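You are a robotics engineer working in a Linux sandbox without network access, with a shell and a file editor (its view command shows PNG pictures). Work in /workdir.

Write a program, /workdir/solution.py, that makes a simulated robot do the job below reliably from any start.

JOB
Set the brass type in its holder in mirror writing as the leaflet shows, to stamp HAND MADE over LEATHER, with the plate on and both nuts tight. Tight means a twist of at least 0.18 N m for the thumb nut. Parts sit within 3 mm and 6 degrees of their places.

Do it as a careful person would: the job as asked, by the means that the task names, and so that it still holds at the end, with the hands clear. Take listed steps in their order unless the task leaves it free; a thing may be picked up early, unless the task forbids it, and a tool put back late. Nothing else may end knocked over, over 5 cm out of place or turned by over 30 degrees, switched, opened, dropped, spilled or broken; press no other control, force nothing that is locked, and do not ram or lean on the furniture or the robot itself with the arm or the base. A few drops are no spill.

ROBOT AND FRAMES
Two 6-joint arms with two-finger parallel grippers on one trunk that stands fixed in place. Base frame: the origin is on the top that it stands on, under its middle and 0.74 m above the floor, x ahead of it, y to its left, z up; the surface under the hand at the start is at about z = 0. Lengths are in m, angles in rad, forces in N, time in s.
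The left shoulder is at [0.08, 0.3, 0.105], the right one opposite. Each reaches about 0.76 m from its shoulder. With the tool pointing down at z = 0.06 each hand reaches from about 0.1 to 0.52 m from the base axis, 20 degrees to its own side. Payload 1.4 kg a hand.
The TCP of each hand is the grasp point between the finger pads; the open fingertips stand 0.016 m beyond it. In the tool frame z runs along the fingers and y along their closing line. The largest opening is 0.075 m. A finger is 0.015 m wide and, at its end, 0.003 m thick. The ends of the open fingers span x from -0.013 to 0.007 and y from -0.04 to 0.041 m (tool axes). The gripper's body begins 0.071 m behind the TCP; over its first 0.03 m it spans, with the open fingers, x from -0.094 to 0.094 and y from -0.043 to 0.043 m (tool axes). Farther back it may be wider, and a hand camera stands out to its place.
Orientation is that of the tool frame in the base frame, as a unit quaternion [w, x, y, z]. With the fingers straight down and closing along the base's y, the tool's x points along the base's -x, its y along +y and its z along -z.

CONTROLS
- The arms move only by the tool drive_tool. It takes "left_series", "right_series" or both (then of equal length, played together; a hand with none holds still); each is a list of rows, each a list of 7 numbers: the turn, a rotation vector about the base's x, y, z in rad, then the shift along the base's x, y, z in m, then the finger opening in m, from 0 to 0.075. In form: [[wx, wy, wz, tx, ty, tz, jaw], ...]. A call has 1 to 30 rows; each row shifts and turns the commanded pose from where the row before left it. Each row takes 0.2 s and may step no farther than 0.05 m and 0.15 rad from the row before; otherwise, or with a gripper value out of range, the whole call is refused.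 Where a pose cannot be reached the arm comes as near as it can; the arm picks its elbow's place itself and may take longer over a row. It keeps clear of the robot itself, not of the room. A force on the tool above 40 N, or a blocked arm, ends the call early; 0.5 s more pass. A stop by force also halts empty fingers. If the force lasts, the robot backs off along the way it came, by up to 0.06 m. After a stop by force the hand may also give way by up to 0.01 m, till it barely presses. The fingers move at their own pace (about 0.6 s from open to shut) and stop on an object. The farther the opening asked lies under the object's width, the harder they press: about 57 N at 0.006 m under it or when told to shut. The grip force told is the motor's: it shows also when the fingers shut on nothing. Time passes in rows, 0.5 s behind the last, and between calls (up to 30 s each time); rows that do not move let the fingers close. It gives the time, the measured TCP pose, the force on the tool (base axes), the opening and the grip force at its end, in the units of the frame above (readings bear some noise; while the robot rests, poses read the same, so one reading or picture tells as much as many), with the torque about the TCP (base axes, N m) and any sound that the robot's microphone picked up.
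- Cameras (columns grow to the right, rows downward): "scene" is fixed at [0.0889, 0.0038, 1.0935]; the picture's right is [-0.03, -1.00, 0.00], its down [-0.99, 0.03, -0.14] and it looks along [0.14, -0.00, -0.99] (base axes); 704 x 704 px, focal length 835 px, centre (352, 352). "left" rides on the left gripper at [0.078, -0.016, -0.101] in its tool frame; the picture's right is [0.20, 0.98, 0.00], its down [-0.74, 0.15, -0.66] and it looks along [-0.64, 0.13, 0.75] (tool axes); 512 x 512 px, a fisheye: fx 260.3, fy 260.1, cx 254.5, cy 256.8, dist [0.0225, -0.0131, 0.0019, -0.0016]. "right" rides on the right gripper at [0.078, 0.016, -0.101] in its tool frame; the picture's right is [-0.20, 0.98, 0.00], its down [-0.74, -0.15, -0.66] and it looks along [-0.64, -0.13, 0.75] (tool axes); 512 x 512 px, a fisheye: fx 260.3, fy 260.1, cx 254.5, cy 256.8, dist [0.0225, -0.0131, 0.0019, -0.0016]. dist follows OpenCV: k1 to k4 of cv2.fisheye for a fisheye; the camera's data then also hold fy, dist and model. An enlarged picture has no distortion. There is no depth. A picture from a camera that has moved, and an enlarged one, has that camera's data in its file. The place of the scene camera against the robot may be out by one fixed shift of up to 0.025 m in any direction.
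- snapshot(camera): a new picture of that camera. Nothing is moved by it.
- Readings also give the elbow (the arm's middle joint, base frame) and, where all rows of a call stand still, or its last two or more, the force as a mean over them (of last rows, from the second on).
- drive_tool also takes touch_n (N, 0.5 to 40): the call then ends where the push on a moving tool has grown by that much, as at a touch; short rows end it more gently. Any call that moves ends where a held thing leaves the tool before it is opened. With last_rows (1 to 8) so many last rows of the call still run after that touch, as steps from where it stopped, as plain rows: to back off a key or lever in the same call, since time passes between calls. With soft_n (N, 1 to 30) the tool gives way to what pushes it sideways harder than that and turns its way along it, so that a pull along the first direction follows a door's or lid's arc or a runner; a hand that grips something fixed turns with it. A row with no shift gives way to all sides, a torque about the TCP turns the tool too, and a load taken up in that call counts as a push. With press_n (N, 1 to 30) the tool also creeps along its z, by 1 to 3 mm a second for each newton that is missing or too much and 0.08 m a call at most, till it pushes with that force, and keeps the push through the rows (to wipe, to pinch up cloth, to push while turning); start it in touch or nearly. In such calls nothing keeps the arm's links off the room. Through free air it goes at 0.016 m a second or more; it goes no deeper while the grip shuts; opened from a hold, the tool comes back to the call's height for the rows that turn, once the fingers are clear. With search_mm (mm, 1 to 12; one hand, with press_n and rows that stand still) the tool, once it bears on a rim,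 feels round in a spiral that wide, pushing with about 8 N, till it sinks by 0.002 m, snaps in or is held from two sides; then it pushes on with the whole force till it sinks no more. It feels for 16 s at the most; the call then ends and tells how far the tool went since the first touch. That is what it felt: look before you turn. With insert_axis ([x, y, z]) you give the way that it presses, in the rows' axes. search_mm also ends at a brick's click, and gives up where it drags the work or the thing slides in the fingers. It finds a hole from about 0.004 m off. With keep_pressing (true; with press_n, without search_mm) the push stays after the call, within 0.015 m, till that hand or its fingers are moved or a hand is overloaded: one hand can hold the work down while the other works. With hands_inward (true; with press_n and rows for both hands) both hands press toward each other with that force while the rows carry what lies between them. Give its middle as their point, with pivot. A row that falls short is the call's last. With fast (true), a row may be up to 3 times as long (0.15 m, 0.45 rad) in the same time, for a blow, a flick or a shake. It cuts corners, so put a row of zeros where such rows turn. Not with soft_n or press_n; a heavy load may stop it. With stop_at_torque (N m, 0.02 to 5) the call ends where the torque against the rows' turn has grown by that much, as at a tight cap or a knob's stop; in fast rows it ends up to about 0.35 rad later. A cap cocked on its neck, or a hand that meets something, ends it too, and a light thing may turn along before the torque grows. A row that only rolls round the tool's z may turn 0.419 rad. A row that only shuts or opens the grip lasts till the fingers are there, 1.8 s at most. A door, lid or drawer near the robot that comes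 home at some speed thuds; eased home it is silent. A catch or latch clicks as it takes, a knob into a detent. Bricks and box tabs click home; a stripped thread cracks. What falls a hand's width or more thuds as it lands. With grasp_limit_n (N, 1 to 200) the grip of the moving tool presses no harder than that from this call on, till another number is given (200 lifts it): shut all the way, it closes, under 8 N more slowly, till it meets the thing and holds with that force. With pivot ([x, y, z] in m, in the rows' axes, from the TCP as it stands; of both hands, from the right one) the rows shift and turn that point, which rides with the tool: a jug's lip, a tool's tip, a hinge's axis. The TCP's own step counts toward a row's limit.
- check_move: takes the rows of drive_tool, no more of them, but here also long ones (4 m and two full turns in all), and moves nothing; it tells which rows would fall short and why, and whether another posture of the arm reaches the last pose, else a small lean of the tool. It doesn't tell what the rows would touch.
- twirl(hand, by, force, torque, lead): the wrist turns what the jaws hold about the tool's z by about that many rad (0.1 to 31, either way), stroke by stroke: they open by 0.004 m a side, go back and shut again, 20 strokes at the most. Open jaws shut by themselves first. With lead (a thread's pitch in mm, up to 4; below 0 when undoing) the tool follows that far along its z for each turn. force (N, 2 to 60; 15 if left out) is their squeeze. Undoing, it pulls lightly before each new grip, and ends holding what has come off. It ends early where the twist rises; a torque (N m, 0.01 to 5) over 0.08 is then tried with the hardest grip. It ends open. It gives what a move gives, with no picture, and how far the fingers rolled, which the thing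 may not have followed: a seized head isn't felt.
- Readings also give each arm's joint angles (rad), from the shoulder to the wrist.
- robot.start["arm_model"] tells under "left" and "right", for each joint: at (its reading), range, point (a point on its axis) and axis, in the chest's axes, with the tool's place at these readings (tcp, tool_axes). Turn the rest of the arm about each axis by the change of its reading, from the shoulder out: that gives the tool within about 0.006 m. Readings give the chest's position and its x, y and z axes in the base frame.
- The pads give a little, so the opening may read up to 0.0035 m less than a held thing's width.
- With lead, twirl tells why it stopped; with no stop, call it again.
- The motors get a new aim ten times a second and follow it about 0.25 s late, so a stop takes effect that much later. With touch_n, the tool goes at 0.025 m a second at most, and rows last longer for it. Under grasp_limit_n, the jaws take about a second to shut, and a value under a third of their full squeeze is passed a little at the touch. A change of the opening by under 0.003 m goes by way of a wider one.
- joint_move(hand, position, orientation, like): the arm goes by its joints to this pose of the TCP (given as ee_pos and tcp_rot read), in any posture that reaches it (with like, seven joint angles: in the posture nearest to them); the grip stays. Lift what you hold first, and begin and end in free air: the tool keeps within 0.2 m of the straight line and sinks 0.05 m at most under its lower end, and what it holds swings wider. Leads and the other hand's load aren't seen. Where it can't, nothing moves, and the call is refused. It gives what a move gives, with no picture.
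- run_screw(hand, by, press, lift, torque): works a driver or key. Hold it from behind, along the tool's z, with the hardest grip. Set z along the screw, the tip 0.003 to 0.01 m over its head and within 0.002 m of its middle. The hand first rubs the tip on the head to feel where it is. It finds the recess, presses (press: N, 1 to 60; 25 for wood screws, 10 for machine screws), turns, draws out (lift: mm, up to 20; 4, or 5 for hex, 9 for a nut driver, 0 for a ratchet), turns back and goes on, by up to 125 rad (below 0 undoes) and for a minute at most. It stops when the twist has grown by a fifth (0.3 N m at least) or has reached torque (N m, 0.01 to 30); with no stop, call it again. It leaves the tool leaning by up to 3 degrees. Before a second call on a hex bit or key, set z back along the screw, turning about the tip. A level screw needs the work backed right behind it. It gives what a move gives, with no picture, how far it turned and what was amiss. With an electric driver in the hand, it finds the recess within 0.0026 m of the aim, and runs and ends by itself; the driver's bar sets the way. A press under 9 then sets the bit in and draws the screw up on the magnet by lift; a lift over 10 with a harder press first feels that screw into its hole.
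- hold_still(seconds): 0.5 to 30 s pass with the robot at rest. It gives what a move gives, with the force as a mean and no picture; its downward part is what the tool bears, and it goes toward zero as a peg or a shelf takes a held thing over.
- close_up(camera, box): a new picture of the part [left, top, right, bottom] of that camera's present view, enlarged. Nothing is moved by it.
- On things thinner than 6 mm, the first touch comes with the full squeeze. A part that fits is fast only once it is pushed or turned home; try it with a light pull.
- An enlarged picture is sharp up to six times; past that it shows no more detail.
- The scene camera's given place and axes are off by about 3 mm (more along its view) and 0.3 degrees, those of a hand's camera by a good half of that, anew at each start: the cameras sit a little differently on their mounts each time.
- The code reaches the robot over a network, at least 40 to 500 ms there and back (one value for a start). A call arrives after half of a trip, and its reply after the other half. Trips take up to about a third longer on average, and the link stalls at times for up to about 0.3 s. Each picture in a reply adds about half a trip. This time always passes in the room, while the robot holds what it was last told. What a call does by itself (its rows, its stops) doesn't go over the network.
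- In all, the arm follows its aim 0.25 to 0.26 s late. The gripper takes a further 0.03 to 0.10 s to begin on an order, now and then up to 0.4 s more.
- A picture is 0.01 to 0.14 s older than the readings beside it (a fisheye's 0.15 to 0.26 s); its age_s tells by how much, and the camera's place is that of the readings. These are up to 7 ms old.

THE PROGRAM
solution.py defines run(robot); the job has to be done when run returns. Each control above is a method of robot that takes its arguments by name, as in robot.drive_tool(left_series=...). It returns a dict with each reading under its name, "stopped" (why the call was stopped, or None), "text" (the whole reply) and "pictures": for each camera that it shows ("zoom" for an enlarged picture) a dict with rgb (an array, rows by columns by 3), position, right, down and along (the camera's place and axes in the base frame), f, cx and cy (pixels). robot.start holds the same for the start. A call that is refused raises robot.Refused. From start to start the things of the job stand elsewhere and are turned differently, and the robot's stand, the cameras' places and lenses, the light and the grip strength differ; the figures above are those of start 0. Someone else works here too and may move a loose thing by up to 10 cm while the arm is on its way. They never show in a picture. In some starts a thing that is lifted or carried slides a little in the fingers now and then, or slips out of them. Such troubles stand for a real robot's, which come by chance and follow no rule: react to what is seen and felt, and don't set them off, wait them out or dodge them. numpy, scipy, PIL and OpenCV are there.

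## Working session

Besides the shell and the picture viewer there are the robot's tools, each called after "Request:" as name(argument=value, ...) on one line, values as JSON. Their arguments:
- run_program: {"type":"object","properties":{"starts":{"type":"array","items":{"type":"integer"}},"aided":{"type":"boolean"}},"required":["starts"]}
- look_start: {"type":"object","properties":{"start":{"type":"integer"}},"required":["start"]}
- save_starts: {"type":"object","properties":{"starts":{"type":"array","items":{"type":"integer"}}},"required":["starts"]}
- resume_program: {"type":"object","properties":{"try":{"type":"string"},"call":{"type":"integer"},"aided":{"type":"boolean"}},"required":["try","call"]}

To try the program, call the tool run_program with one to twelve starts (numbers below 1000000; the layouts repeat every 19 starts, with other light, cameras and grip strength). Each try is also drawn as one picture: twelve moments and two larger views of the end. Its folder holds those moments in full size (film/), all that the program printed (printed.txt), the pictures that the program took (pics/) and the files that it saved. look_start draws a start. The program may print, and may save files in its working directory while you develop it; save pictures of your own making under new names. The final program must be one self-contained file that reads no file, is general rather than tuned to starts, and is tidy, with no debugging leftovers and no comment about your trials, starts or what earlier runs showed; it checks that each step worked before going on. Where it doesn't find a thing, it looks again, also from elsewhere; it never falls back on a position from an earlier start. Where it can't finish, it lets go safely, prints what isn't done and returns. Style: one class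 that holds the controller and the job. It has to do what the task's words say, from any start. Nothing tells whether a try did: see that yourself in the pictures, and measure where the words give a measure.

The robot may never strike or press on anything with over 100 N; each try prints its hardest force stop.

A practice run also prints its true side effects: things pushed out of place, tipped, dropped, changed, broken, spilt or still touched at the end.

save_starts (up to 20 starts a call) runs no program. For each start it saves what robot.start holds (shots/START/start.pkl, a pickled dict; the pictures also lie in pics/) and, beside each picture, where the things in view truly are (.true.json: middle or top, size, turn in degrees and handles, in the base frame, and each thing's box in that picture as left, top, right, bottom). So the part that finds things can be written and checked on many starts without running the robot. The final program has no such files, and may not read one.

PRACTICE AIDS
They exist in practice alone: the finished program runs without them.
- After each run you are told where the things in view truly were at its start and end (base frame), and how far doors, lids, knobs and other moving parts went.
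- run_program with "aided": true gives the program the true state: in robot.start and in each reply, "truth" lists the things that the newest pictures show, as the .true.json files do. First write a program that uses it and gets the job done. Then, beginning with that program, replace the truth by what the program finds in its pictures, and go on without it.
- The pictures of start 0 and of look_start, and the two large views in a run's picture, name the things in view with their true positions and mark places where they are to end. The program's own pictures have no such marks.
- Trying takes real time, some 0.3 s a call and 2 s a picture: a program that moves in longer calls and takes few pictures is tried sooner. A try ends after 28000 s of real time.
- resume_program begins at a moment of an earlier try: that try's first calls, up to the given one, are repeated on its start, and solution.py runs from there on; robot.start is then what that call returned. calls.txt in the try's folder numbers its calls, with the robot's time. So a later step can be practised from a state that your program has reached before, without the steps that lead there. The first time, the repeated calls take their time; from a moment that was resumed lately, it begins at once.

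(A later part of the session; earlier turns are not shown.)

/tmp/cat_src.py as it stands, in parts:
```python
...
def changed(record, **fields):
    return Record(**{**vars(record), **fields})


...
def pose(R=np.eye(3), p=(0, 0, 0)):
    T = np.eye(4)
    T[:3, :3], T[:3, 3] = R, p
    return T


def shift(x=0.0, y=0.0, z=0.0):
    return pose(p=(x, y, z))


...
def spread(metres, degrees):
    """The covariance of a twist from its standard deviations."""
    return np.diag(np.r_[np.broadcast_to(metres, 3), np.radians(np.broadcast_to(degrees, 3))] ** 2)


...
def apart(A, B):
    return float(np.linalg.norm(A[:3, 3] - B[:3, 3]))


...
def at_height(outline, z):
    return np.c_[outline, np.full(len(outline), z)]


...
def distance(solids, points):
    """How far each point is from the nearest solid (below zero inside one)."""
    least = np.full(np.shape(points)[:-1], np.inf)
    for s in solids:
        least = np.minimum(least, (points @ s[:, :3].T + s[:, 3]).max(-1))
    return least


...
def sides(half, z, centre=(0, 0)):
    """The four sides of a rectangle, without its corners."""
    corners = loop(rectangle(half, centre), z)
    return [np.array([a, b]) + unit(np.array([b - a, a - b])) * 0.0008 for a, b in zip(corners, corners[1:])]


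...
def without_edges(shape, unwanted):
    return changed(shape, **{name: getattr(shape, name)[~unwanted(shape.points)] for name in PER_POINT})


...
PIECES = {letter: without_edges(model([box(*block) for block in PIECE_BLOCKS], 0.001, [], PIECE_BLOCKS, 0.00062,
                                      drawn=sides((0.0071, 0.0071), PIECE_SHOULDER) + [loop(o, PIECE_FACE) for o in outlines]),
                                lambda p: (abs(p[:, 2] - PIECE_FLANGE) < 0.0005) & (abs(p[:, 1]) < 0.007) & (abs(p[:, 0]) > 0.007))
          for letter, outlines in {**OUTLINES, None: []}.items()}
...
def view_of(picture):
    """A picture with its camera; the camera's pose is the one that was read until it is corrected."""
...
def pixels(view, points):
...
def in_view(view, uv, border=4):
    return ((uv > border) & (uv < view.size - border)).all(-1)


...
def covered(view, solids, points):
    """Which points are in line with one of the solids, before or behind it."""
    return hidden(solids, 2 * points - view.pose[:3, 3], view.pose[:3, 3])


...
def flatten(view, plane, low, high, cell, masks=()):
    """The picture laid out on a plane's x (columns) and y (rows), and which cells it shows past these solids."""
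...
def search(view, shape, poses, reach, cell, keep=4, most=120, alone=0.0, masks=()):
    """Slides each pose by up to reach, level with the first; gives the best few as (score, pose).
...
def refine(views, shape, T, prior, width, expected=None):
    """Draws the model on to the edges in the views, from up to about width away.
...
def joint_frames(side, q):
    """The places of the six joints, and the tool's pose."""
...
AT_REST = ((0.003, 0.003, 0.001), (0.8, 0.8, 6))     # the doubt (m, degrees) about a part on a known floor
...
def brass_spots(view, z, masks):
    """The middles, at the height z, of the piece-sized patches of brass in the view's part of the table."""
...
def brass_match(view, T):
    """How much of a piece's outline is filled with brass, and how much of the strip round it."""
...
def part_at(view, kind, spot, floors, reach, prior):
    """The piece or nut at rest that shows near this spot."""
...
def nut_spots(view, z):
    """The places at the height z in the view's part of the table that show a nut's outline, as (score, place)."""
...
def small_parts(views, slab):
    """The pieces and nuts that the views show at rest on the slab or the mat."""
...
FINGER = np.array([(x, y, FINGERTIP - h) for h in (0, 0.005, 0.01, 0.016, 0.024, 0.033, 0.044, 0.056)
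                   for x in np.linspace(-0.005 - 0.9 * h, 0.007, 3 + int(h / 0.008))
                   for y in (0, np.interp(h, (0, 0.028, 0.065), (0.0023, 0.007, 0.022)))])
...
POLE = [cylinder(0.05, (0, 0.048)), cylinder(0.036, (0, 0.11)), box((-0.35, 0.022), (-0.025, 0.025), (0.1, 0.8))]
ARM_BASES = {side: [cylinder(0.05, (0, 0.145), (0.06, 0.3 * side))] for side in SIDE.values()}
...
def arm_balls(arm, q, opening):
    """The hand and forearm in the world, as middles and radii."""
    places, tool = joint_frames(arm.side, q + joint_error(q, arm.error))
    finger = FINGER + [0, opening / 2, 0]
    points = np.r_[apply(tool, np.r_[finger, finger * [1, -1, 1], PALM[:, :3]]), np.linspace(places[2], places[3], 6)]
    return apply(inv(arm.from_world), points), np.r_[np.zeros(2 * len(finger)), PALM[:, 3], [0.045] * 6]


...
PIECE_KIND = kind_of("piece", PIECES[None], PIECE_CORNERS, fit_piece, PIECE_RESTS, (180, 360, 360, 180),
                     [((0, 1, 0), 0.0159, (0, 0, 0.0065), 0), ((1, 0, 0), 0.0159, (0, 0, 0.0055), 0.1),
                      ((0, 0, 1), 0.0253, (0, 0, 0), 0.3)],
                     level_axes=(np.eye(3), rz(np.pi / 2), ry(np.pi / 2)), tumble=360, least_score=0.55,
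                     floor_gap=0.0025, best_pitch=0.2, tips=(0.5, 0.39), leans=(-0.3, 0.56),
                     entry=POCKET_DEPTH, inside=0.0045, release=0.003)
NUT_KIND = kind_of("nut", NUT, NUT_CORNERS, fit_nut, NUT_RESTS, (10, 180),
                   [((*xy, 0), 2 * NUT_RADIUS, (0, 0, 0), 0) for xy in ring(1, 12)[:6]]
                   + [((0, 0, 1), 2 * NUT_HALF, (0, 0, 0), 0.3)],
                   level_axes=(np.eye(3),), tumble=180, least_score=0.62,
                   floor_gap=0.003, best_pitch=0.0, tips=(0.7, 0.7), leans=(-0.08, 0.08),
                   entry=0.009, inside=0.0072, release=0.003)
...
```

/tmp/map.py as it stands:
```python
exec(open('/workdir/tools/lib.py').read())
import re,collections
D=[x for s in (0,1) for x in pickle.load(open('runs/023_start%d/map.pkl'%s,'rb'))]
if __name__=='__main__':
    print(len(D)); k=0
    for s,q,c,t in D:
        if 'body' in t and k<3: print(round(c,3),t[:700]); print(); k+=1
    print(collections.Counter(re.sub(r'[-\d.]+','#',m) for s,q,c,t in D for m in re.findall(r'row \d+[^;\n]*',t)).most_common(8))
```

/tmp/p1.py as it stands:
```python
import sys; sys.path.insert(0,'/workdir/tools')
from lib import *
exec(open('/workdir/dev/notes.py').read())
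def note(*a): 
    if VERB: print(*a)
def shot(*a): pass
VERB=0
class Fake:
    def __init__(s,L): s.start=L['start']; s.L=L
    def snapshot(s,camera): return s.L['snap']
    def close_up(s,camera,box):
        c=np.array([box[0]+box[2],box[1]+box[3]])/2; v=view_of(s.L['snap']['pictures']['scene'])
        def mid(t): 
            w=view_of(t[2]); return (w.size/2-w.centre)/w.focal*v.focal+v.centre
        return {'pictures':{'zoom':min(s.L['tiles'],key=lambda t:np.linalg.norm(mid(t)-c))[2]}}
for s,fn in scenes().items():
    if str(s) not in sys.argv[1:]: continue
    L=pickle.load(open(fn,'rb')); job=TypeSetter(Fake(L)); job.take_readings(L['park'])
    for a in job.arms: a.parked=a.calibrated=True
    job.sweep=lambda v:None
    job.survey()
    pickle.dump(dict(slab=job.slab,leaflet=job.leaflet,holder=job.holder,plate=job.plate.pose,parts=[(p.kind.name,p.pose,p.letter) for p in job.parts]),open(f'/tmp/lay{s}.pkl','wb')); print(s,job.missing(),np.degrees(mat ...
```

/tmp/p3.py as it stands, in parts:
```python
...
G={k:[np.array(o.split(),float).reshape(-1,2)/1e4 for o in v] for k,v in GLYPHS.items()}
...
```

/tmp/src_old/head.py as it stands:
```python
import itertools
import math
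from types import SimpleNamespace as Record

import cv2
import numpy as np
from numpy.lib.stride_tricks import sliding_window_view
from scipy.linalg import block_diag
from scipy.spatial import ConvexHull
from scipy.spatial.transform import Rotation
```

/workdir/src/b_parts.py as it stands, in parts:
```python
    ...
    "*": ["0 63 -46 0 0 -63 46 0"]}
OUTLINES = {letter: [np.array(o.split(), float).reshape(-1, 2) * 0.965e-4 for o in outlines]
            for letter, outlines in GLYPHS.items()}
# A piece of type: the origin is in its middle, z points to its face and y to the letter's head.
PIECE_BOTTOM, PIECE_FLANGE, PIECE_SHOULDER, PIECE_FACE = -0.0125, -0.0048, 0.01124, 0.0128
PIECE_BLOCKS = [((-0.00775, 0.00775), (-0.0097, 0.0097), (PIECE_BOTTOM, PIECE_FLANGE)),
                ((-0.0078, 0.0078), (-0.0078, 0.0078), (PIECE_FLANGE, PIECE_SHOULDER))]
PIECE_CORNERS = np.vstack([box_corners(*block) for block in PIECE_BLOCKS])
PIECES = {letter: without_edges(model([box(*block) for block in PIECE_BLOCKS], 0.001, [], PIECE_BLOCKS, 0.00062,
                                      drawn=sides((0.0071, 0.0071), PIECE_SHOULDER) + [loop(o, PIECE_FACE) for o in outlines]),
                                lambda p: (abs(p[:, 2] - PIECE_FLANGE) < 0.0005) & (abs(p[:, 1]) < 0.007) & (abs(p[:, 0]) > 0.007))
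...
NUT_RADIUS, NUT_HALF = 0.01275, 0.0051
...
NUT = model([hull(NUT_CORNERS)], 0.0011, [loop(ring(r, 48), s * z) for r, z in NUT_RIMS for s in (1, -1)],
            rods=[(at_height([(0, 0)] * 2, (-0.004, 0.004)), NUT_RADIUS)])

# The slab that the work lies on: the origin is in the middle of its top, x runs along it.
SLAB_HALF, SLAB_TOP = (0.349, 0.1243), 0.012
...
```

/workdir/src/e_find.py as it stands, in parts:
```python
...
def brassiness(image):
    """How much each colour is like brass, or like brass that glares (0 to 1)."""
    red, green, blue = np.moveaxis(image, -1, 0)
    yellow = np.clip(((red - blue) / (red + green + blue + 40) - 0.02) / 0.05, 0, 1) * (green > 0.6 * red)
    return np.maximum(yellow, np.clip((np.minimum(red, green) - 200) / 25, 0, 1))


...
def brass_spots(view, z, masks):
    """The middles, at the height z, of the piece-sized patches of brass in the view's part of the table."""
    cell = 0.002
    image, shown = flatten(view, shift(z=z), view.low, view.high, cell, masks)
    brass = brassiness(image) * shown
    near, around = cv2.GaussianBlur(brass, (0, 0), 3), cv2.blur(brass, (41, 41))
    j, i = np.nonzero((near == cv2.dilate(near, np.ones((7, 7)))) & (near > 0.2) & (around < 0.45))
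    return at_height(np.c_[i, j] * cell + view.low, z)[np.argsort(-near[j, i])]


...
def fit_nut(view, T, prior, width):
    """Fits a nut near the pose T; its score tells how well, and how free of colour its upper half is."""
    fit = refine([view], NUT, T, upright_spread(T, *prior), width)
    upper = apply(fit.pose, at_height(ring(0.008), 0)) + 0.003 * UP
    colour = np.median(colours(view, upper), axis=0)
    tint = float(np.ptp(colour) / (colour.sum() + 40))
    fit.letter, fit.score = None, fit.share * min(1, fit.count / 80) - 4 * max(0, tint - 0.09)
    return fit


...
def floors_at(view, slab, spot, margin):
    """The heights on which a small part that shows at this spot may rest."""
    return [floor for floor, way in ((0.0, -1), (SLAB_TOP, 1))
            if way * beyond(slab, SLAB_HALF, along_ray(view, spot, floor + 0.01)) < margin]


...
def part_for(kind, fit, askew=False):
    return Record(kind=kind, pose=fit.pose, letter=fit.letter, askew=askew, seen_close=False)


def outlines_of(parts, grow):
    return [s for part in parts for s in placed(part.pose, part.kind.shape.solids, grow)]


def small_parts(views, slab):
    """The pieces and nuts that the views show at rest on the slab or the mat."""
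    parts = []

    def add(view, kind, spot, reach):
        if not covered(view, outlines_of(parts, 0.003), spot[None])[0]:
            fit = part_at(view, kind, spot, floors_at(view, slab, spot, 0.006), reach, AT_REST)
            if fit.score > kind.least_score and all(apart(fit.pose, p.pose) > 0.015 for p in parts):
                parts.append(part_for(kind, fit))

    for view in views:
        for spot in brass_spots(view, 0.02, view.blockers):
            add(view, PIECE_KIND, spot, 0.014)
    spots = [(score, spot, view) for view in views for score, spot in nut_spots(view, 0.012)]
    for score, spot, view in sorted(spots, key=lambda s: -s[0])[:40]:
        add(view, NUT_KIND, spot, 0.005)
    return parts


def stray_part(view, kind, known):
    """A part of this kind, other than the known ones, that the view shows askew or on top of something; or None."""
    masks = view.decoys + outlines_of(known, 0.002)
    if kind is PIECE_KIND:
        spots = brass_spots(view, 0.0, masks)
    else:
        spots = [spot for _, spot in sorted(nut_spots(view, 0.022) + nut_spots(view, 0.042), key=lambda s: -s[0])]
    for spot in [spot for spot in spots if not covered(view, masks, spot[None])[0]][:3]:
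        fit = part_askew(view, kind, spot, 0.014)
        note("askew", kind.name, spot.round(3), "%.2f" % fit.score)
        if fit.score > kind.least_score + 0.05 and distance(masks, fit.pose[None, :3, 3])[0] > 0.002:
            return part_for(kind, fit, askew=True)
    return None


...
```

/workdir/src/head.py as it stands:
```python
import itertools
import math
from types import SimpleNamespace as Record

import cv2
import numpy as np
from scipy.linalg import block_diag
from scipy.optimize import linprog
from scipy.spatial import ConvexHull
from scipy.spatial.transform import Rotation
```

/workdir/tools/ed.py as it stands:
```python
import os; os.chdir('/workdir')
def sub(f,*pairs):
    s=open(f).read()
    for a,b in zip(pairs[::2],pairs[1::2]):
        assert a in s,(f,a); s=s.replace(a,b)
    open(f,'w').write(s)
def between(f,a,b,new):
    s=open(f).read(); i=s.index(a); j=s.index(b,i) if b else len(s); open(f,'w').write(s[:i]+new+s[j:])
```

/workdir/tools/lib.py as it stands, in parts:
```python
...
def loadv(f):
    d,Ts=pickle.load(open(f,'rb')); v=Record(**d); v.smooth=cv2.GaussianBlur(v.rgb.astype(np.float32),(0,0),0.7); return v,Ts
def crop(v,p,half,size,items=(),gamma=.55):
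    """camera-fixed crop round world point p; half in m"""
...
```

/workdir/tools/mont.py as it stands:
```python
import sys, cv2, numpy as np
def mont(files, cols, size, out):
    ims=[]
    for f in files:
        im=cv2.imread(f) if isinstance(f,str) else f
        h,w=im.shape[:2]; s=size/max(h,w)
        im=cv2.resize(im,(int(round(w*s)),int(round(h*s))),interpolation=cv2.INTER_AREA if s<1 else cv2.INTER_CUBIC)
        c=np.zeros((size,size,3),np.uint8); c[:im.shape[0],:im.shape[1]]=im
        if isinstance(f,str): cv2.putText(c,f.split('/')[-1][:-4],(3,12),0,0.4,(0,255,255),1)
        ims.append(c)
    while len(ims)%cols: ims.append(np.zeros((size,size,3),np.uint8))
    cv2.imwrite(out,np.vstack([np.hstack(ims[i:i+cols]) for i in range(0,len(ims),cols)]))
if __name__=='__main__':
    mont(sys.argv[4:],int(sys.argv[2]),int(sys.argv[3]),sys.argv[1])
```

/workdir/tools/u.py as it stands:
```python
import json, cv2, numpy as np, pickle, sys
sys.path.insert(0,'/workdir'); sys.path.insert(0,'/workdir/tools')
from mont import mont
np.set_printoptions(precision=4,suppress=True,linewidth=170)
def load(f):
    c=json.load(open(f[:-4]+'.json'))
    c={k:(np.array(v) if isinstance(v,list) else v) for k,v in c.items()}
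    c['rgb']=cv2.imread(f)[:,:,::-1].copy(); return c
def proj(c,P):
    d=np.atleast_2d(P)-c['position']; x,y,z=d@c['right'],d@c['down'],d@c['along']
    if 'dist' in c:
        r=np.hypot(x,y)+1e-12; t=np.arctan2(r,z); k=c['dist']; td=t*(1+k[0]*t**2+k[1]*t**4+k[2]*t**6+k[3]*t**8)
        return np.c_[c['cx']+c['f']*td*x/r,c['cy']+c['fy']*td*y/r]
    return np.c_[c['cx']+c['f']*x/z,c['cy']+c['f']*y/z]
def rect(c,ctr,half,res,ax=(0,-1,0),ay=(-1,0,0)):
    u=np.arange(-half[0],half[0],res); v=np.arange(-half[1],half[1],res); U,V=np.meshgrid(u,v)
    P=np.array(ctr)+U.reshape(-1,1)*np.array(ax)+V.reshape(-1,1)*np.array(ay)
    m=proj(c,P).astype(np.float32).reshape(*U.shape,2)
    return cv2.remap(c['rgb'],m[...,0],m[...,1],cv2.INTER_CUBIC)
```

```bash
cd /workdir && cat > /tmp/map2.py <<'E'
exec(open('/tmp/map.py').read().split("if __name__")[0])
arm=Record(side=1,error=np.zeros(21),from_world=np.eye(4))
S={'foot':POLE[:1],'neck':POLE[1:2],'pole':POLE[2:],'own':ARM_BASES[1],'other':ARM_BASES[-1]}
n=2*len(FINGER); G={'finger':slice(0,n),'palm':slice(n,n+15),'cam':slice(n+15,n+18),'roll':slice(n+18,n+21),'fore':slice(n+21,None)}
X=[];Y=[]
for s,q,c,t in D:
    m=re.search(r'short: row ([\d, ]+)',t); bad=bool(m and '10' in m.group(1))
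    if m and not bad: continue
    if bad and 'no clear posture' not in t: continue
    P,r=arm_balls(arm,q,0.03); X.append([ (distance(S[a],P[g])-r[g]).min() for a in S for g in G.values()]); Y.append(bad)
X=np.array(X);Y=np.array(Y); names=[a+'-'+g for a in S for g in G]; print(len(Y),Y.sum())
free=X[~Y].min(0)
for j,nm in enumerate(names):
    near=X.argmin(1)==j
    if near.any(): print(nm,'free min %.3f'%free[j],'nearest: free',np.sort(X[near&~Y,j])[:5].round(3),'bad',np.sort(X[near&Y,j])[::-1][:7].round(3),(near&Y).sum(),(near&~Y).sum())
un=Y&(X>free).all(1); print('unexplained',un.sum())
for x in X[un][:25]: j=np.argsort(x-free)[:2]; print([(names[k],round(x[k],3)) for k in j],names[x.argmin()],x.min().round(3))
E
python3 /tmp/map2.py
```

```text
680 237
foot-finger free min 0.012 nearest: free [0.021 0.027 0.03  0.054] bad [ 0.003 -0.005 -0.02 ] 3 4
foot-palm free min 0.000 nearest: free [0.    0.014 0.016 0.02  0.023] bad [0.051 0.049 0.044 0.023 0.019 0.016 0.012] 8 13
foot-cam free min -0.019 nearest: free [-0.019 -0.004 -0.     0.002  0.006] bad [ 0.032 -0.012 -0.021] 3 16
foot-roll free min 0.003 nearest: free [0.036] bad [] 0 1
neck-finger free min -0.003 nearest: free [0.031] bad [-0.023] 1 1
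neck-palm free min 0.003 nearest: free [0.003 0.006 0.006 0.006 0.007] bad [ 0.017  0.002  0.001 -0.    -0.003 -0.006 -0.008] 10 15
neck-cam free min -0.021 nearest: free [-0.021 -0.001  0.002  0.007  0.008] bad [-0.002 -0.025] 2 19
neck-roll free min -0.017 nearest: free [-0.017] bad [-0.017] 1 1
pole-finger free min -0.004 nearest: free [-0.004] bad [] 0 1
pole-palm free min -0.017 nearest: free [-0.017 -0.015 -0.011 -0.008 -0.008] bad [ 0.051  0.049  0.001 -0.005 -0.009 -0.015 -0.017] 7 32
pole-cam free min -0.021 nearest: free [-0.018 -0.017 -0.012 -0.011 -0.008] bad [ 0.009 -0.013 -0.018] 3 41
pole-roll free min -0.010 nearest: free [0.007 0.035 0.038 0.053 0.053] bad [] 0 5
pole-fore free min -0.024 nearest: free [-0.024 -0.019 -0.018 -0.014 -0.008] bad [0.037 0.022 0.022 0.018 0.009 0.008 0.008] 21 91
own-finger free min 0.006 nearest: free [0.006 0.012 0.02  0.039] bad [ 0.028  0.027  0.019  0.012  0.009  0.001 -0.009] 11 4
own-palm free min 0.012 nearest: free [0.013 0.014 0.016 0.021 0.024] bad [0.05  0.048 0.046 0.046 0.045 0.044 0.042] 87 38
own-cam free min -0.021 nearest: free [-0.021 -0.021 -0.009 -0.009 -0.009] bad [0.035 0.029 0.027 0.027 0.025 0.023 0.022] 58 112
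own-roll free min 0.013 nearest: free [0.013 0.015 0.022 0.028 0.028] bad [ 0.035  0.021  0.014 -0.001 -0.002 -0.003 -0.004] 11 11
own-fore free min 0.018 nearest: free [0.018 0.024 0.032 0.035 0.038] bad [] 0 20
other-finger free min 0.011 nearest: free [0.011 0.012 0.018 0.039] bad [-0.009 -0.015] 2 4
other-palm free min 0.007 nearest: free [0.011 0.02  0.021 0.028 0.033] bad [ 0.018  0.014  0.009  0.002 -0.003 -0.013 -0.018] 7 8
other-cam free min 0.003 nearest: free [0.003 0.042 0.048 0.05  0.051] bad [0.039 0.015] 2 6
unexplained 106
[('own-cam', np.float64(0.02)), ('own-finger', np.float64(0.05))] own-cam 0.02
[('own-palm', np.float64(0.043)), ('own-roll', np.float64(0.054))] own-cam 0.029
[('neck-palm', np.float64(0.017)), ('foot-finger', np.float64(0.034))] neck-palm 0.017
[('own-palm', np.float64(0.021)), ('own-fore', np.float64(0.035))] own-palm 0.021
[('neck-palm', np.float64(0.013)), ('own-cam', np.float64(0.003))] own-cam 0.003
[('foot-finger', np.float64(0.016)), ('foot-palm', np.float64(0.012))] foot-palm 0.012
[('own-palm', np.float64(0.017)), ('own-roll', np.float64(0.017))] own-palm 0.017
[('own-cam', np.float64(-0.004)), ('own-palm', np.float64(0.034))] own-cam -0.004
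[('foot-cam', np.float64(-0.012)), ('neck-cam', np.float64(-0.01))] foot-cam -0.012
[('own-palm', np.float64(0.052)), ('foot-palm', np.float64(0.049))] foot-palm 0.049
[('own-roll', np.float64(0.061)), ('foot-cam', np.float64(0.032))] foot-cam 0.032
[('own-palm', np.float64(0.022)), ('own-finger', np.float64(0.03))] own-palm 0.022
[('own-finger', np.float64(0.012)), ('own-palm', np.float64(0.021))] own-finger 0.012
[('own-cam', np.float64(-0.018)), ('own-palm', np.float64(0.024))] own-cam -0.018
[('own-palm', np.float64(0.016)), ('own-roll', np.float64(0.031))] own-palm 0.016
[('own-palm', np.float64(0.018)), ('own-cam', np.float64(0.003))] own-cam 0.003
[('own-finger', np.float64(0.028)), ('own-palm', np.float64(0.07))] own-finger 0.028
[('other-palm', np.float64(0.013)), ('other-roll', np.float64(0.053))] pole-fore -0.002
[('pole-fore', np.float64(0.009)), ('pole-roll', np.float64(0.024))] pole-fore 0.009
[('own-palm', np.float64(0.039)), ('own-roll', np.float64(0.054))] own-palm 0.039
[('own-roll', np.float64(0.024)), ('own-fore', np.float64(0.035))] own-cam 0.008
[('own-palm', np.float64(0.028)), ('own-roll', np.float64(0.044))] own-palm 0.028
[('own-palm', np.float64(0.023)), ('own-finger', np.float64(0.033))] own-palm 0.023
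[('neck-fore', np.float64(0.037)), ('foot-fore', np.float64(0.099))] pole-fore 0.022
[('pole-fore', np.float64(-0.02)), ('other-fore', np.float64(0.049))] pole-fore -0.02
```

```bash
cd /workdir && cat > /tmp/map3.py <<'E'
exec(open('/tmp/map.py').read().split("if __name__")[0])
arm=Record(side=1,error=np.zeros(21),from_world=np.eye(4))
n=2*len(FINGER); G={'finger':slice(0,n),'palm':slice(n,n+15),'cam':slice(n+15,n+18),'roll':slice(n+18,n+21),'fore':slice(n+21,None)}
def seg(P,a,b):
    t=np.clip((P-a)@(b-a)/((b-a)@(b-a)+1e-12),0,1); return np.linalg.norm(P-a-t[:,None]*(b-a),axis=1)
X=[];Y=[];Q=[]
for s,q,c,t in D:
    m=re.search(r'short: row ([\d, ]+)',t); bad=bool(m and '10' in m.group(1))
    if m and not bad: continue
    if bad and 'no clear posture' not in t: continue
    P,r=arm_balls(arm,q,0.03); pl,_=joint_frames(1,q); A=np.array
    d={'foot':distance(POLE[:1],P),'neck':distance(POLE[1:2],P),'pole':distance(POLE[2:],P),'own':distance(ARM_BASES[1],P),'other':distance(ARM_BASES[-1],P),'upper':seg(P,pl[1],pl[2])-0.03,'beam':seg(P,A([0,-.3,.105]),A([0,.3,.105]))-0.03}
    d['upper'][G['fore']]=1
    X.append([(d[a][g]-r[g]).min() for a in d for g in G.values()]); Y.append(bad); Q.append(q)
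X=np.array(X);Y=np.array(Y);Q=np.array(Q); names=[a+'-'+g for a in d for g in G]
def rep(th):
    p=(X<th).any(1); return (Y&~p).sum(),(~Y&p).sum()
for w in (1,3):
    th=X[~Y].min(0)-1e-4
    for _ in range(4):
        for j in range(len(th)):
            c=np.arange(-.03,.09,.002); e=[]
            for v in c: t2=th.copy(); t2[j]=v; a,b=rep(t2); e.append(w*a+b+0.01*v)
            th[j]=c[np.argmin(e)]
    print(rep(th),{nm:round(float(t),3) for nm,t in zip(names,th) if t>-.029})
p=(X<th).any(1)
for x,q in zip(X[Y&~p],Q[Y&~p]): print(q.round(2),joint_frames(1,q)[1][:3,3].round(2),names[x.argmin()],x.min().round(3))
E
python3 /tmp/map3.py
```

```text
(np.int64(25), np.int64(40)) {'foot-finger': 0.018, 'foot-cam': -0.02, 'foot-fore': 0.074, 'neck-palm': 0.002, 'neck-cam': -0.008, 'pole-fore': -0.02, 'own-finger': 0.02, 'own-cam': -0.008, 'other-finger': -0.014, 'other-palm': 0.016, 'other-cam': 0.04, 'other-roll': 0.04, 'upper-palm': 0.036, 'upper-roll': 0.056, 'beam-cam': -0.028, 'beam-roll': -0.024}
(np.int64(3), np.int64(118)) {'foot-finger': 0.018, 'foot-cam': -0.012, 'neck-palm': 0.002, 'neck-cam': -0.024, 'pole-fore': -0.014, 'own-finger': 0.072, 'own-cam': -0.014, 'own-roll': 0.036, 'other-finger': 0.042, 'other-palm': 0.016, 'beam-finger': -0.026, 'beam-cam': -0.028, 'beam-roll': -0.024}
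[-1.54 -0.48  1.1  -1.15  0.27  0.3 ] [0.1  0.08 0.02] beam-cam -0.004
[-1.27 -0.59  1.2  -1.3   0.11  0.12] [0.14 0.09 0.02] own-cam 0.02
[-1.37  0.49  0.38 -0.19 -0.01 -0.01] [0.09 0.14 0.03] foot-palm 0.019
```

```bash
cd /workdir && python3 - <<'E'
exec(open('/workdir/tools/ed.py').read())
sub('src/b_parts.py','* 0.965e-4','* 0.983e-4','-0.0125, -0.0048, 0.01124, 0.0128','-0.0125, -0.0048, 0.01169, 0.0133',
'((-0.00775, 0.00775), (-0.0097, 0.0097)','((-0.00782, 0.00782), (-0.00981, 0.00981)','((-0.0078, 0.0078), (-0.0078, 0.0078), (PIECE_FLANGE','((-0.0078, 0.0078), (-0.00785, 0.00785), (PIECE_FLANGE','sides((0.0071, 0.0071)','sides((0.00729, 0.00729)')
E
cat > /tmp/t1.py <<'E'
exec(open('/workdir/tools/lib.py').read())
VERB[0]=1
st=pickle.load(open('runs/022_start0/state0297.pkl','rb')); slab=st['slab']; ims=[]
for n in (314,330,474,493,509):
    v,Ts=loadv('runs/022_start0/v%04d_sweep.pkl'%n); p=np.array([0.315,0.09,0.02])
    f=part_at(v,NUT_KIND,p,[0.012],0.014,AT_REST); g=part_at(v,PIECE_KIND,p,[0.012],0.014,AT_REST)
    sp=sorted(nut_spots(v,0.012),key=lambda s:-s[0])
    print(n,'nut %.2f n %d'%(f.score,f.count),f.pose[:3,3],'piece %.2f'%g.score,[(round(s,2),x.round(3)) for s,x in sp[:3]],[(q.kind.name,q.letter,q.pose[:3,3].round(3)) for q in small_parts([v],slab)])
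    ims.append(crop(v,f.pose[:3,3],0.022,380,[(NUT,f.pose)],1))
cv2.imwrite('/tmp/m.png',np.hstack(ims))
E
python3 /tmp/t1.py; grep -E "^(297|312|328|472|491) .*survey" runs/022_start0/log.txt | cut -c1-500
```

```text
314 nut 0.55 n 209 [0.3142 0.09   0.0166] piece 0.38 [(0.65, array([0.314, 0.09 , 0.012]))] []
330 nut 0.75 n 235 [0.3153 0.0903 0.0163] piece -0.30 [(0.48, array([0.316, 0.09 , 0.012])), (0.2, array([0.316, 0.087, 0.012])), (0.18, array([0.318, 0.088, 0.012]))] [('piece', 'K', array([0.387, 0.083, 0.024])), ('nut', None, array([0.315, 0.09 , 0.016]))]
474 nut 0.55 n 208 [0.3142 0.0903 0.0165] piece 0.43 [(0.66, array([0.314, 0.09 , 0.012]))] [('piece', 'K', array([0.387, 0.083, 0.024]))]
493 nut 0.54 n 207 [0.3144 0.0901 0.0167] piece 0.35 [(0.66, array([0.314, 0.09 , 0.012]))] [('piece', 'K', array([0.386, 0.082, 0.025]))]
509 nut 0.59 n 209 [0.3144 0.0901 0.0165] piece 0.38 [(0.67, array([0.314, 0.09 , 0.012]))] [('piece', 'K', array([0.387, 0.082, 0.024]))]
297 617/1086 survey [] [('piece', [0.199, -0.312, 0.009]), ('B', [0.329, -0.433, 0.025]), ('piece', [0.508, -0.415, 0.008]), ('F', [0.328, -0.337, 0.024]), ('piece', [0.51, -0.03, 0.008]), ('piece', [0.309, 0.089, 0.02]), ('K', [0.386, 0.082, 0.024]), ('nut', [0.205, -0.401, 0.005]), ('nut', [0.168, 0.096, 0.013])]
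312 676/1207 survey ['piece'] [('piece', [0.199, -0.312, 0.009]), ('B', [0.329, -0.433, 0.025]), ('piece', [0.508, -0.415, 0.008]), ('F', [0.328, -0.337, 0.025]), ('piece', [0.51, -0.03, 0.008]), ('K', [0.386, 0.082, 0.024]), ('nut', [0.205, -0.401, 0.005]), ('nut', [0.166, 0.096, 0.013])]
328 771/1400 survey ['piece'] [('piece', [0.199, -0.312, 0.009]), ('B', [0.329, -0.433, 0.025]), ('piece', [0.508, -0.415, 0.008]), ('F', [0.328, -0.337, 0.024]), ('piece', [0.51, -0.03, 0.008]), ('K', [0.386, 0.082, 0.024]), ('nut', [0.205, -0.401, 0.005]), ('nut', [0.168, 0.097, 0.013])]
472 1149/1966 survey ['piece'] [('piece', [0.174, -0.178, 0.009]), ('B', [0.329, -0.433, 0.025]), ('piece', [0.508, -0.415, 0.008]), ('F', [0.328, -0.337, 0.025]), ('K', [0.386, 0.082, 0.024]), ('nut', [0.205, -0.401, 0.005]), ('nut', [0.169, 0.096, 0.013])]
491 1247/2137 survey ['piece'] [('piece', [0.174, -0.178, 0.009]), ('B', [0.329, -0.433, 0.025]), ('piece', [0.508, -0.415, 0.008]), ('F', [0.328, -0.337, 0.025]), ('K', [0.386, 0.082, 0.024]), ('nut', [0.205, -0.401, 0.005]), ('nut', [0.168, 0.096, 0.013])]
```

View /tmp/m.png

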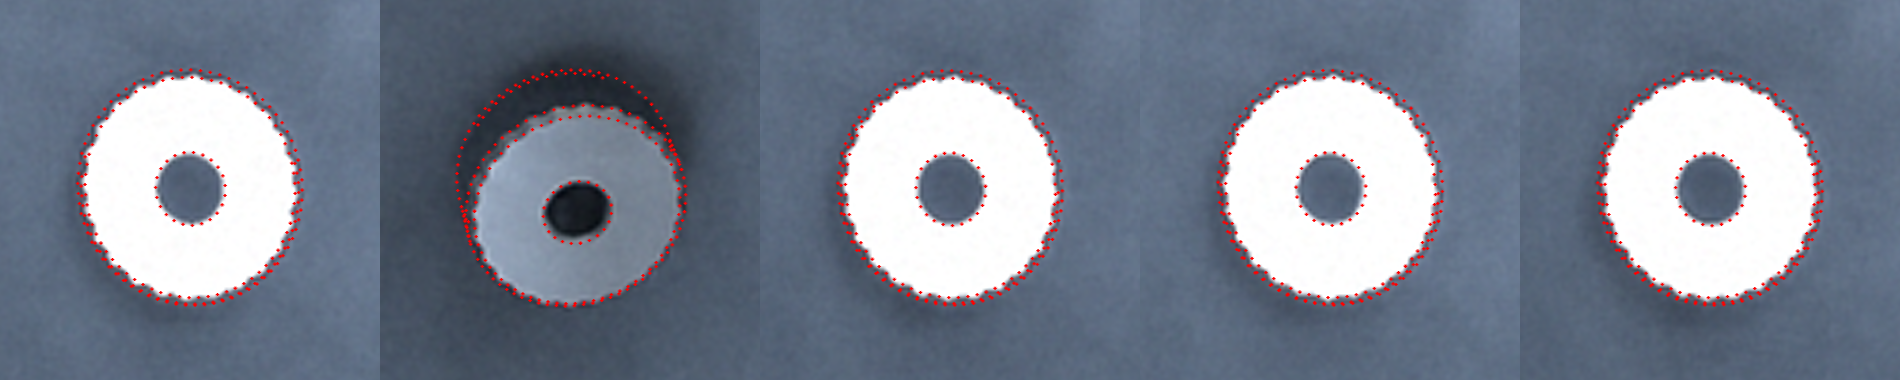

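```bash
cd /workdir && ls runs/022_start0/pics | sed -n 1,8p; ls runs/022_start0/pics | wc -l; ls runs/022_start0/pics | grep -E "^(28[5-9]|29[0-7])" | grep png | head -20; cat tools/p1.py; cat tools/u.py
```

```text
000_left.json
000_left.png
000_right.json
000_right.png
000_scene.json
000_scene.png
002_scene.json
002_scene.png
470
289_zoom.png
291_zoom.png
294_zoom.png
296_zoom.png
import sys; sys.path.insert(0,'/workdir/tools')
from lib import *
class Fake:
    def __init__(s,L): s.start=L['start']; s.L=L
    def snapshot(s,camera): return s.L['snap']
    def close_up(s,camera,box):
        c=np.array([box[0]+box[2],box[1]+box[3]])/2; v=view_of(s.L['snap']['pictures']['scene'])
        def mid(t): 
            w=view_of(t[2]); return (w.size/2-w.centre)/w.focal*v.focal+v.centre
        return {'pictures':{'zoom':min(s.L['tiles'],key=lambda t:np.linalg.norm(mid(t)-c))[2]}}
for s,fn in scenes().items():
    if str(s) not in sys.argv[1:]: continue
    L=pickle.load(open(fn,'rb')); job=TypeSetter(Fake(L)); job.take_readings(L['park'])
    for a in job.arms: a.parked=a.calibrated=True
    job.sweep=lambda v:None
    job.survey()
    pickle.dump(dict(slab=job.slab,leaflet=job.leaflet,holder=job.holder,plate=job.plate.pose,parts=[(p.kind.name,p.pose,p.letter) for p in job.parts]),open(f'/tmp/lay{s}.pkl','wb')); print(s,job.lacking(PIECE_KIND),job.lacking(NUT_KIND),"".join(sorted(p.letter or "?" for p in job.parts if p.kind is PIECE_KIND)),job.plate.on_bars,np.degrees(math.atan2(job.holder[1,0],job.holder[0,0])).round(),flush=True)
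import json, cv2, numpy as np, pickle, sys
sys.path.insert(0,'/workdir'); sys.path.insert(0,'/workdir/tools')
from mont import mont
np.set_printoptions(precision=4,suppress=True,linewidth=170)
def load(f):
    c=json.load(open(f[:-4]+'.json'))
    c={k:(np.array(v) if isinstance(v,list) else v) for k,v in c.items()}
    c['rgb']=cv2.imread(f)[:,:,::-1].copy(); return c
def proj(c,P):
    d=np.atleast_2d(P)-c['position']; x,y,z=d@c['right'],d@c['down'],d@c['along']
    if 'dist' in c:
        r=np.hypot(x,y)+1e-12; t=np.arctan2(r,z); k=c['dist']; td=t*(1+k[0]*t**2+k[1]*t**4+k[2]*t**6+k[3]*t**8)
        return np.c_[c['cx']+c['f']*td*x/r,c['cy']+c['fy']*td*y/r]
    return np.c_[c['cx']+c['f']*x/z,c['cy']+c['f']*y/z]
def rect(c,ctr,half,res,ax=(0,-1,0),ay=(-1,0,0)):
    u=np.arange(-half[0],half[0],res); v=np.arange(-half[1],half[1],res); U,V=np.meshgrid(u,v)
    P=np.array(ctr)+U.reshape(-1,1)*np.array(ax)+V.reshape(-1,1)*np.array(ay)
    m=proj(c,P).astype(np.float32).reshape(*U.shape,2)
    return cv2.remap(c['rgb'],m[...,0],m[...,1],cv2.INTER_CUBIC)
```

```bash
cd /workdir && cat > /tmp/t2.py <<'E'
exec(open('/workdir/tools/lib.py').read())
st=pickle.load(open('runs/022_start0/state0297.pkl','rb')); slab=st['slab']; ims=[]; p=np.array([0.169,0.096,0.012])
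for f in sorted(glob.glob('runs/022_start0/pics/*_zoom.png')):
    n=int(f.split('/')[-1][:3])
    if n<285: continue
    c=load(f)
    if c['position'][2]<0.8: continue
    v=view_of(c); v.pose=st['scene_shift']@v.read
    if not in_view(v,pixels(v,p[None]),30)[0]: continue
    a=part_at(v,NUT_KIND,p,[0],0.008,AT_REST); g=part_at(v,PIECE_KIND,p,[0],0.014,AT_REST)
    v.low,v.high=p[:2]-0.1,p[:2]+0.1
    print(n,'nut %.2f'%a.score,'piece %.2f'%g.score,g.letter,g.share,brass_match(v,g.pose),brass_spots(v,0.02,[]))
    ims+=[crop(v,p,0.03,380,[],1),crop(v,p,0.03,380,[(PIECES[None],g.pose)],1)]
    if len(ims)>=4: break
cv2.imwrite('/tmp/m.png',np.hstack(ims))
E
python3 /tmp/t2.py
```

```text
329 nut 0.66 piece 0.97 D 0.9724409580230713 [0.31537967920303345, 0.0] []
345 nut 0.68 piece 0.97 D 0.9724409580230713 [0.31404292583465576, 0.0] []
```

View /tmp/m.png

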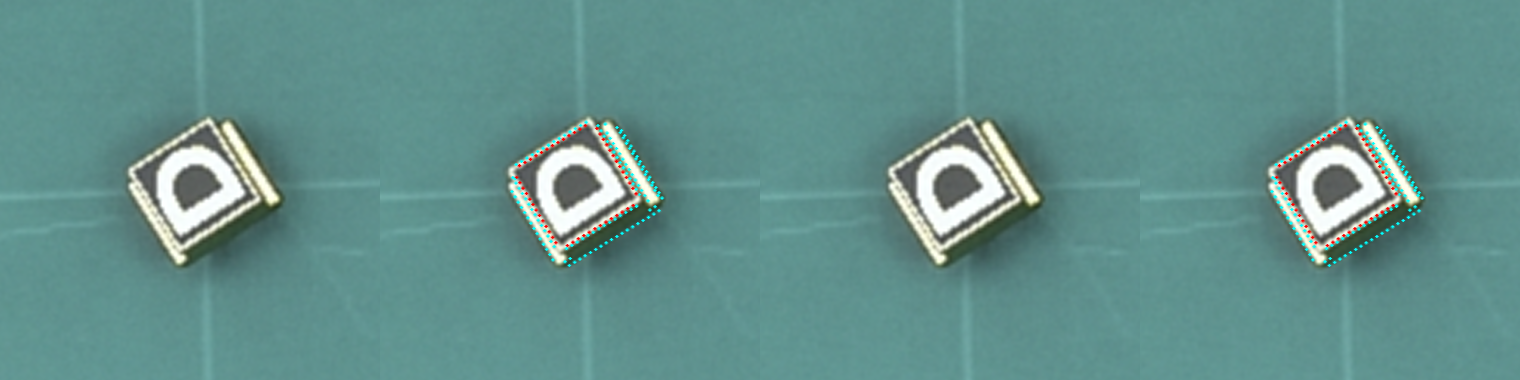

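```bash
cd /workdir && python3 - <<'E'
exec(open('/workdir/tools/ed.py').read())
sub('src/b_parts.py','''            rods=[(at_height([(0, 0)] * 2, (-0.004, 0.004)), NUT_RADIUS)])
''','''            rods=[(at_height([(0, 0)] * 2, (-0.004, 0.004)), NUT_RADIUS)])
NUT_FACES = without_edges(NUT, lambda p: abs(p[:, 2]) < 0.005)
''')
sub('src/e_find.py','''    image, shown = flatten(view, shift(z=z), view.low, view.high, cell, masks)
    brass = brassiness(image) * shown
''','''    brass, shown = flatten(changed(view, smooth=brassiness(view.smooth)), shift(z=z), view.low, view.high, cell, masks)
    brass = brass * shown
''',
'''    fit.letter, fit.score = None, fit.share * min(1, fit.count / 80) - 4 * max(0, tint - 0.09)
''','''    faces = refine([view], NUT_FACES, fit.pose, spread(0.0003, 0.5), 0)        # glare drowns the outer rim
    share = max(fit.share, 0.5 * (fit.share + faces.share) if faces.count > 75 else 0)
    fit.letter, fit.score = None, share * min(1, fit.count / 80) - 4 * max(0, tint - 0.09)
''')
between('src/e_find.py','def small_parts','def stray_part','''def rival_of(view, kind, fit, slab):
    """The other kind of small part, and its fit in the same place."""
    other, spot = NUT_KIND if kind is PIECE_KIND else PIECE_KIND, fit.pose[:3, 3]
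    return other, part_at(view, other, spot, floors_at(view, slab, spot, 0.006), 0.01, AT_REST)


def small_parts(views, slab):
    """The pieces and nuts that the views show at rest on the slab or the mat."""
    parts = []

    def add(view, kind, spot, reach):
        if not covered(view, outlines_of(parts, 0.003), spot[None])[0]:
            fit = part_at(view, kind, spot, floors_at(view, slab, spot, 0.006), reach, AT_REST)
            if fit.score > kind.least_score and not fit.letter:
                kind, fit = max((kind, fit), rival_of(view, kind, fit, slab), key=lambda found: found[1].score)
            if fit.score > kind.least_score and all(apart(fit.pose, p.pose) > 0.015 for p in parts):
                parts.append(part_for(kind, fit))

    for view in views:
        for spot in brass_spots(view, 0.02, view.blockers):
            add(view, PIECE_KIND, spot, 0.014)
    spots = [(score, spot, view) for view in views for score, spot in nut_spots(view, 0.012)]
    for score, spot, view in sorted(spots, key=lambda s: -s[0])[:40]:
        add(view, NUT_KIND, spot, 0.005)
    return parts


''')
E
python3 /tmp/t1.py; python3 /tmp/t2.py; cat /tmp/w3.sh; (time python3 tools/p1.py 0 1 2 3 4 5 6 7 > /tmp/o1.txt 2>&1) 2>/tmp/o1.time & python3 tools/p1.py 8 9 10 12 13 15 16 18; wait; cat /tmp/o1.txt /tmp/o1.time
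```

```text
314 nut 0.77 n 209 [0.3142 0.09   0.0166] piece 0.38 [(0.65, array([0.314, 0.09 , 0.012]))] [('nut', None, array([0.314, 0.09 , 0.017]))]
330 nut 0.79 n 235 [0.3153 0.0903 0.0163] piece -0.30 [(0.48, array([0.316, 0.09 , 0.012])), (0.2, array([0.316, 0.087, 0.012])), (0.18, array([0.318, 0.088, 0.012]))] [('piece', 'K', array([0.387, 0.083, 0.024])), ('nut', None, array([0.315, 0.09 , 0.016]))]
474 nut 0.78 n 208 [0.3142 0.0903 0.0165] piece 0.43 [(0.66, array([0.314, 0.09 , 0.012]))] [('nut', None, array([0.314, 0.09 , 0.016]))]
493 nut 0.77 n 207 [0.3144 0.0901 0.0167] piece 0.35 [(0.66, array([0.314, 0.09 , 0.012]))] [('nut', None, array([0.314, 0.09 , 0.017]))]
509 nut 0.79 n 209 [0.3144 0.0901 0.0165] piece 0.38 [(0.67, array([0.314, 0.09 , 0.012]))] [('nut', None, array([0.314, 0.09 , 0.017]))]
329 nut 0.66 piece 0.97 D 0.9724409580230713 [0.31537967920303345, 0.0] [[ 0.267  0.02   0.02 ]
 [ 0.169  0.092  0.02 ]
 [ 0.267 -0.004  0.02 ]]
345 nut 0.69 piece 0.97 D 0.9724409580230713 [0.31404292583465576, 0.0] [[ 0.267  0.02   0.02 ]
 [ 0.169  0.092  0.02 ]
 [ 0.267 -0.004  0.02 ]]
(python3 /tmp/w3.py a 0 1 2 3 4 5 6 7 > /tmp/oa &  python3 /tmp/w3.py b 8 9 10 12 13 15 16 18 >/tmp/ob; wait); cat /tmp/oa /tmp/ob; python3 -c "
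import sys; sys.path.insert(0,'/workdir/tools')
from lib import *
mont((pickle.load(open('/tmp/imsa.pkl','rb'))+pickle.load(open('/tmp/imsb.pkl','rb')))[:112],12,120,'/tmp/a.png')"
8 0 0 **????AAABDDEEEFHKNR True -90.0
9 -1 0 **??AAABDDEEFHHKLMNRT True -90.0
10 0 0 *??AAABDDEEEFHHKLMNT True -90.0
12 1 0 *??AAABDDEEEFHKLMNR True 94.0
13 1 1 **??AABDDEEFHHKLNRT True -40.0
15 0 1 **?AAABDDEEFHHKLMNRT True 91.0
16 2 0 **??AAABDEEFKLMNRT True -90.0
18 0 0 **?AAABDDEEFHHKLMNRT True -90.0
0 1 0 **???AAABDDEEEFKMRT True -90.0
1 2 0 **????AAABDEFHKLRT True -90.0
2 0 0 **???AABDEEEFHHKLMRT True -90.0
3 1 0 **???AAABDDEFHHKMNT True -90.0
4 0 -1 *???AABDEEEFHHKLMNRT True -90.0
5 0 0 **?AABDDEEEFHHKLMNRT True -90.0
6 0 0 **?AABDDEEEFHHKLMNRT True -90.0
7 0 0 **??AABDDEEFHHKLMNRT True 71.0

real	3m1.805s
user	2m59.601s
sys	0m1.163s
```

```bash
cd /workdir && cat /tmp/w3.py; cat > /tmp/t3.py <<'E'
exec(open('/workdir/tools/lib.py').read())
ims=[]
for n in (314,474,493):
    v,Ts=loadv('runs/022_start0/v%04d_sweep.pkl'%n); p=np.array([0.387,0.083,0.024])
    g=part_at(v,PIECE_KIND,p,[0.012],0.014,AT_REST); print(g.score,g.letter,brass_spots(v,0.02,v.blockers),v.low,v.high)
E
python3 /tmp/t3.py
```

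```text
import sys; sys.path.insert(0,'/workdir/tools')
from lib import *
W=pickle.load(open('/tmp/w2.pkl','rb')); ims=[]; OUT={}
for s,fn in scenes().items():
    if len(sys.argv)>2 and str(s) not in sys.argv[2:]: continue
    L=pickle.load(open(fn,'rb')); v=view_of(L['snap']['pictures']['scene']); tiles=[view_of(t[2]) for t in L['tiles']]; t0=time.time(); w=Record(**W[s]); 
    f=find_slab(v); g=refine(tiles,SLAB,f.pose,spread(.01,[.2,.2,2]),.002); up=shift(z=SLAB_TOP-g.pose[2,3]); S=levelled(up@g.pose)
    for t in tiles+[v]: t.pose=up@t.read
    Hh=bedded(v,S,up@inv(w.up)@w.holder); lf=find_leaflet(v,S)
    fixed=[cylinder(.05,(0,.05)),cylinder(.035,(0,.1)),cylinder(.055,(0,.16),(.06,.3)),cylinder(.055,(0,.16),(.06,-.3))]
    for t,(x,y,_) in zip(tiles,L['tiles']): t.blockers=placed(lf.pose,LEAFLET.solids,.002)+placed(Hh,HOLDER.solids[:1],.001)+fixed+placed(S,SLAB.solids,-.002); t.low=np.array([x-.145,y-.125]); t.high=np.array([x+.145,y+.125])
    P=small_parts(tiles,S); found=[p for p in P if p.kind is PIECE_KIND]; N=sorted([p for p in P if p.kind is NUT_KIND],key=lambda p:-p.score-p.lone)
    for g in N[:3]: ims.append(label(draw(g.view,NUT,g.pose,size=120),f'{s} N{g.score:.2f} {g.lone:.2f}'))
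    tr={tuple(t['centre']):t for t in L['start']['truth'][1:]+L['snap']['truth'][1:]}.values()
    E=[];bad=[]
    for t in tr:
        g=min(found,key=lambda g:np.linalg.norm(g.pose[:2,3]-t['centre'][:2])); n='*' if 'diamond' in t['name'] else t['name'].split()[1].upper()
        d=g.pose[:3,3]-t['centre']; tilt=np.degrees(angle(g.pose[:3,2],UP))
        if np.linalg.norm(d)>.03: bad.append(('miss',n,t['centre'])); continue
        E.append(d); dy=(np.degrees(math.atan2(g.pose[1,0],g.pose[0,0]))-t['yaw']+180)%360-180
        if n in 'HN*': dy=(dy+90)%180-90
        if abs(tilt-t['tilt'])>4 or (g.letter!=n and (t['tilt']==0 or g.letter)) or (t['tilt']==0 and abs(dy)>7): bad.append((n,g.letter,round(tilt),t['tilt'],round(dy)))
    print(s,'leaf %.2f'%lf.share,len(found),''.join(sorted(g.letter or '?' for g in found)),'min %.2f'%min(g.score for g in found),bad,'nuts',['%.2f/%.2f'%(g.score,g.lone) for g in N[:4]],round(time.time()-t0),flush=True)
pickle.dump(ims,open('/tmp/ims%s.pkl'%sys.argv[1],'wb'))
1.0511855065822602 K [[0.314  0.0901 0.02  ]] [0.21   0.0061] [0.39   0.1861]
1.068406218290329 K [[0.314  0.0901 0.02  ]] [0.21   0.0061] [0.39   0.1861]
1.070702075958252 K [[0.314  0.0901 0.02  ]] [0.21   0.0061] [0.39   0.1861]
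```

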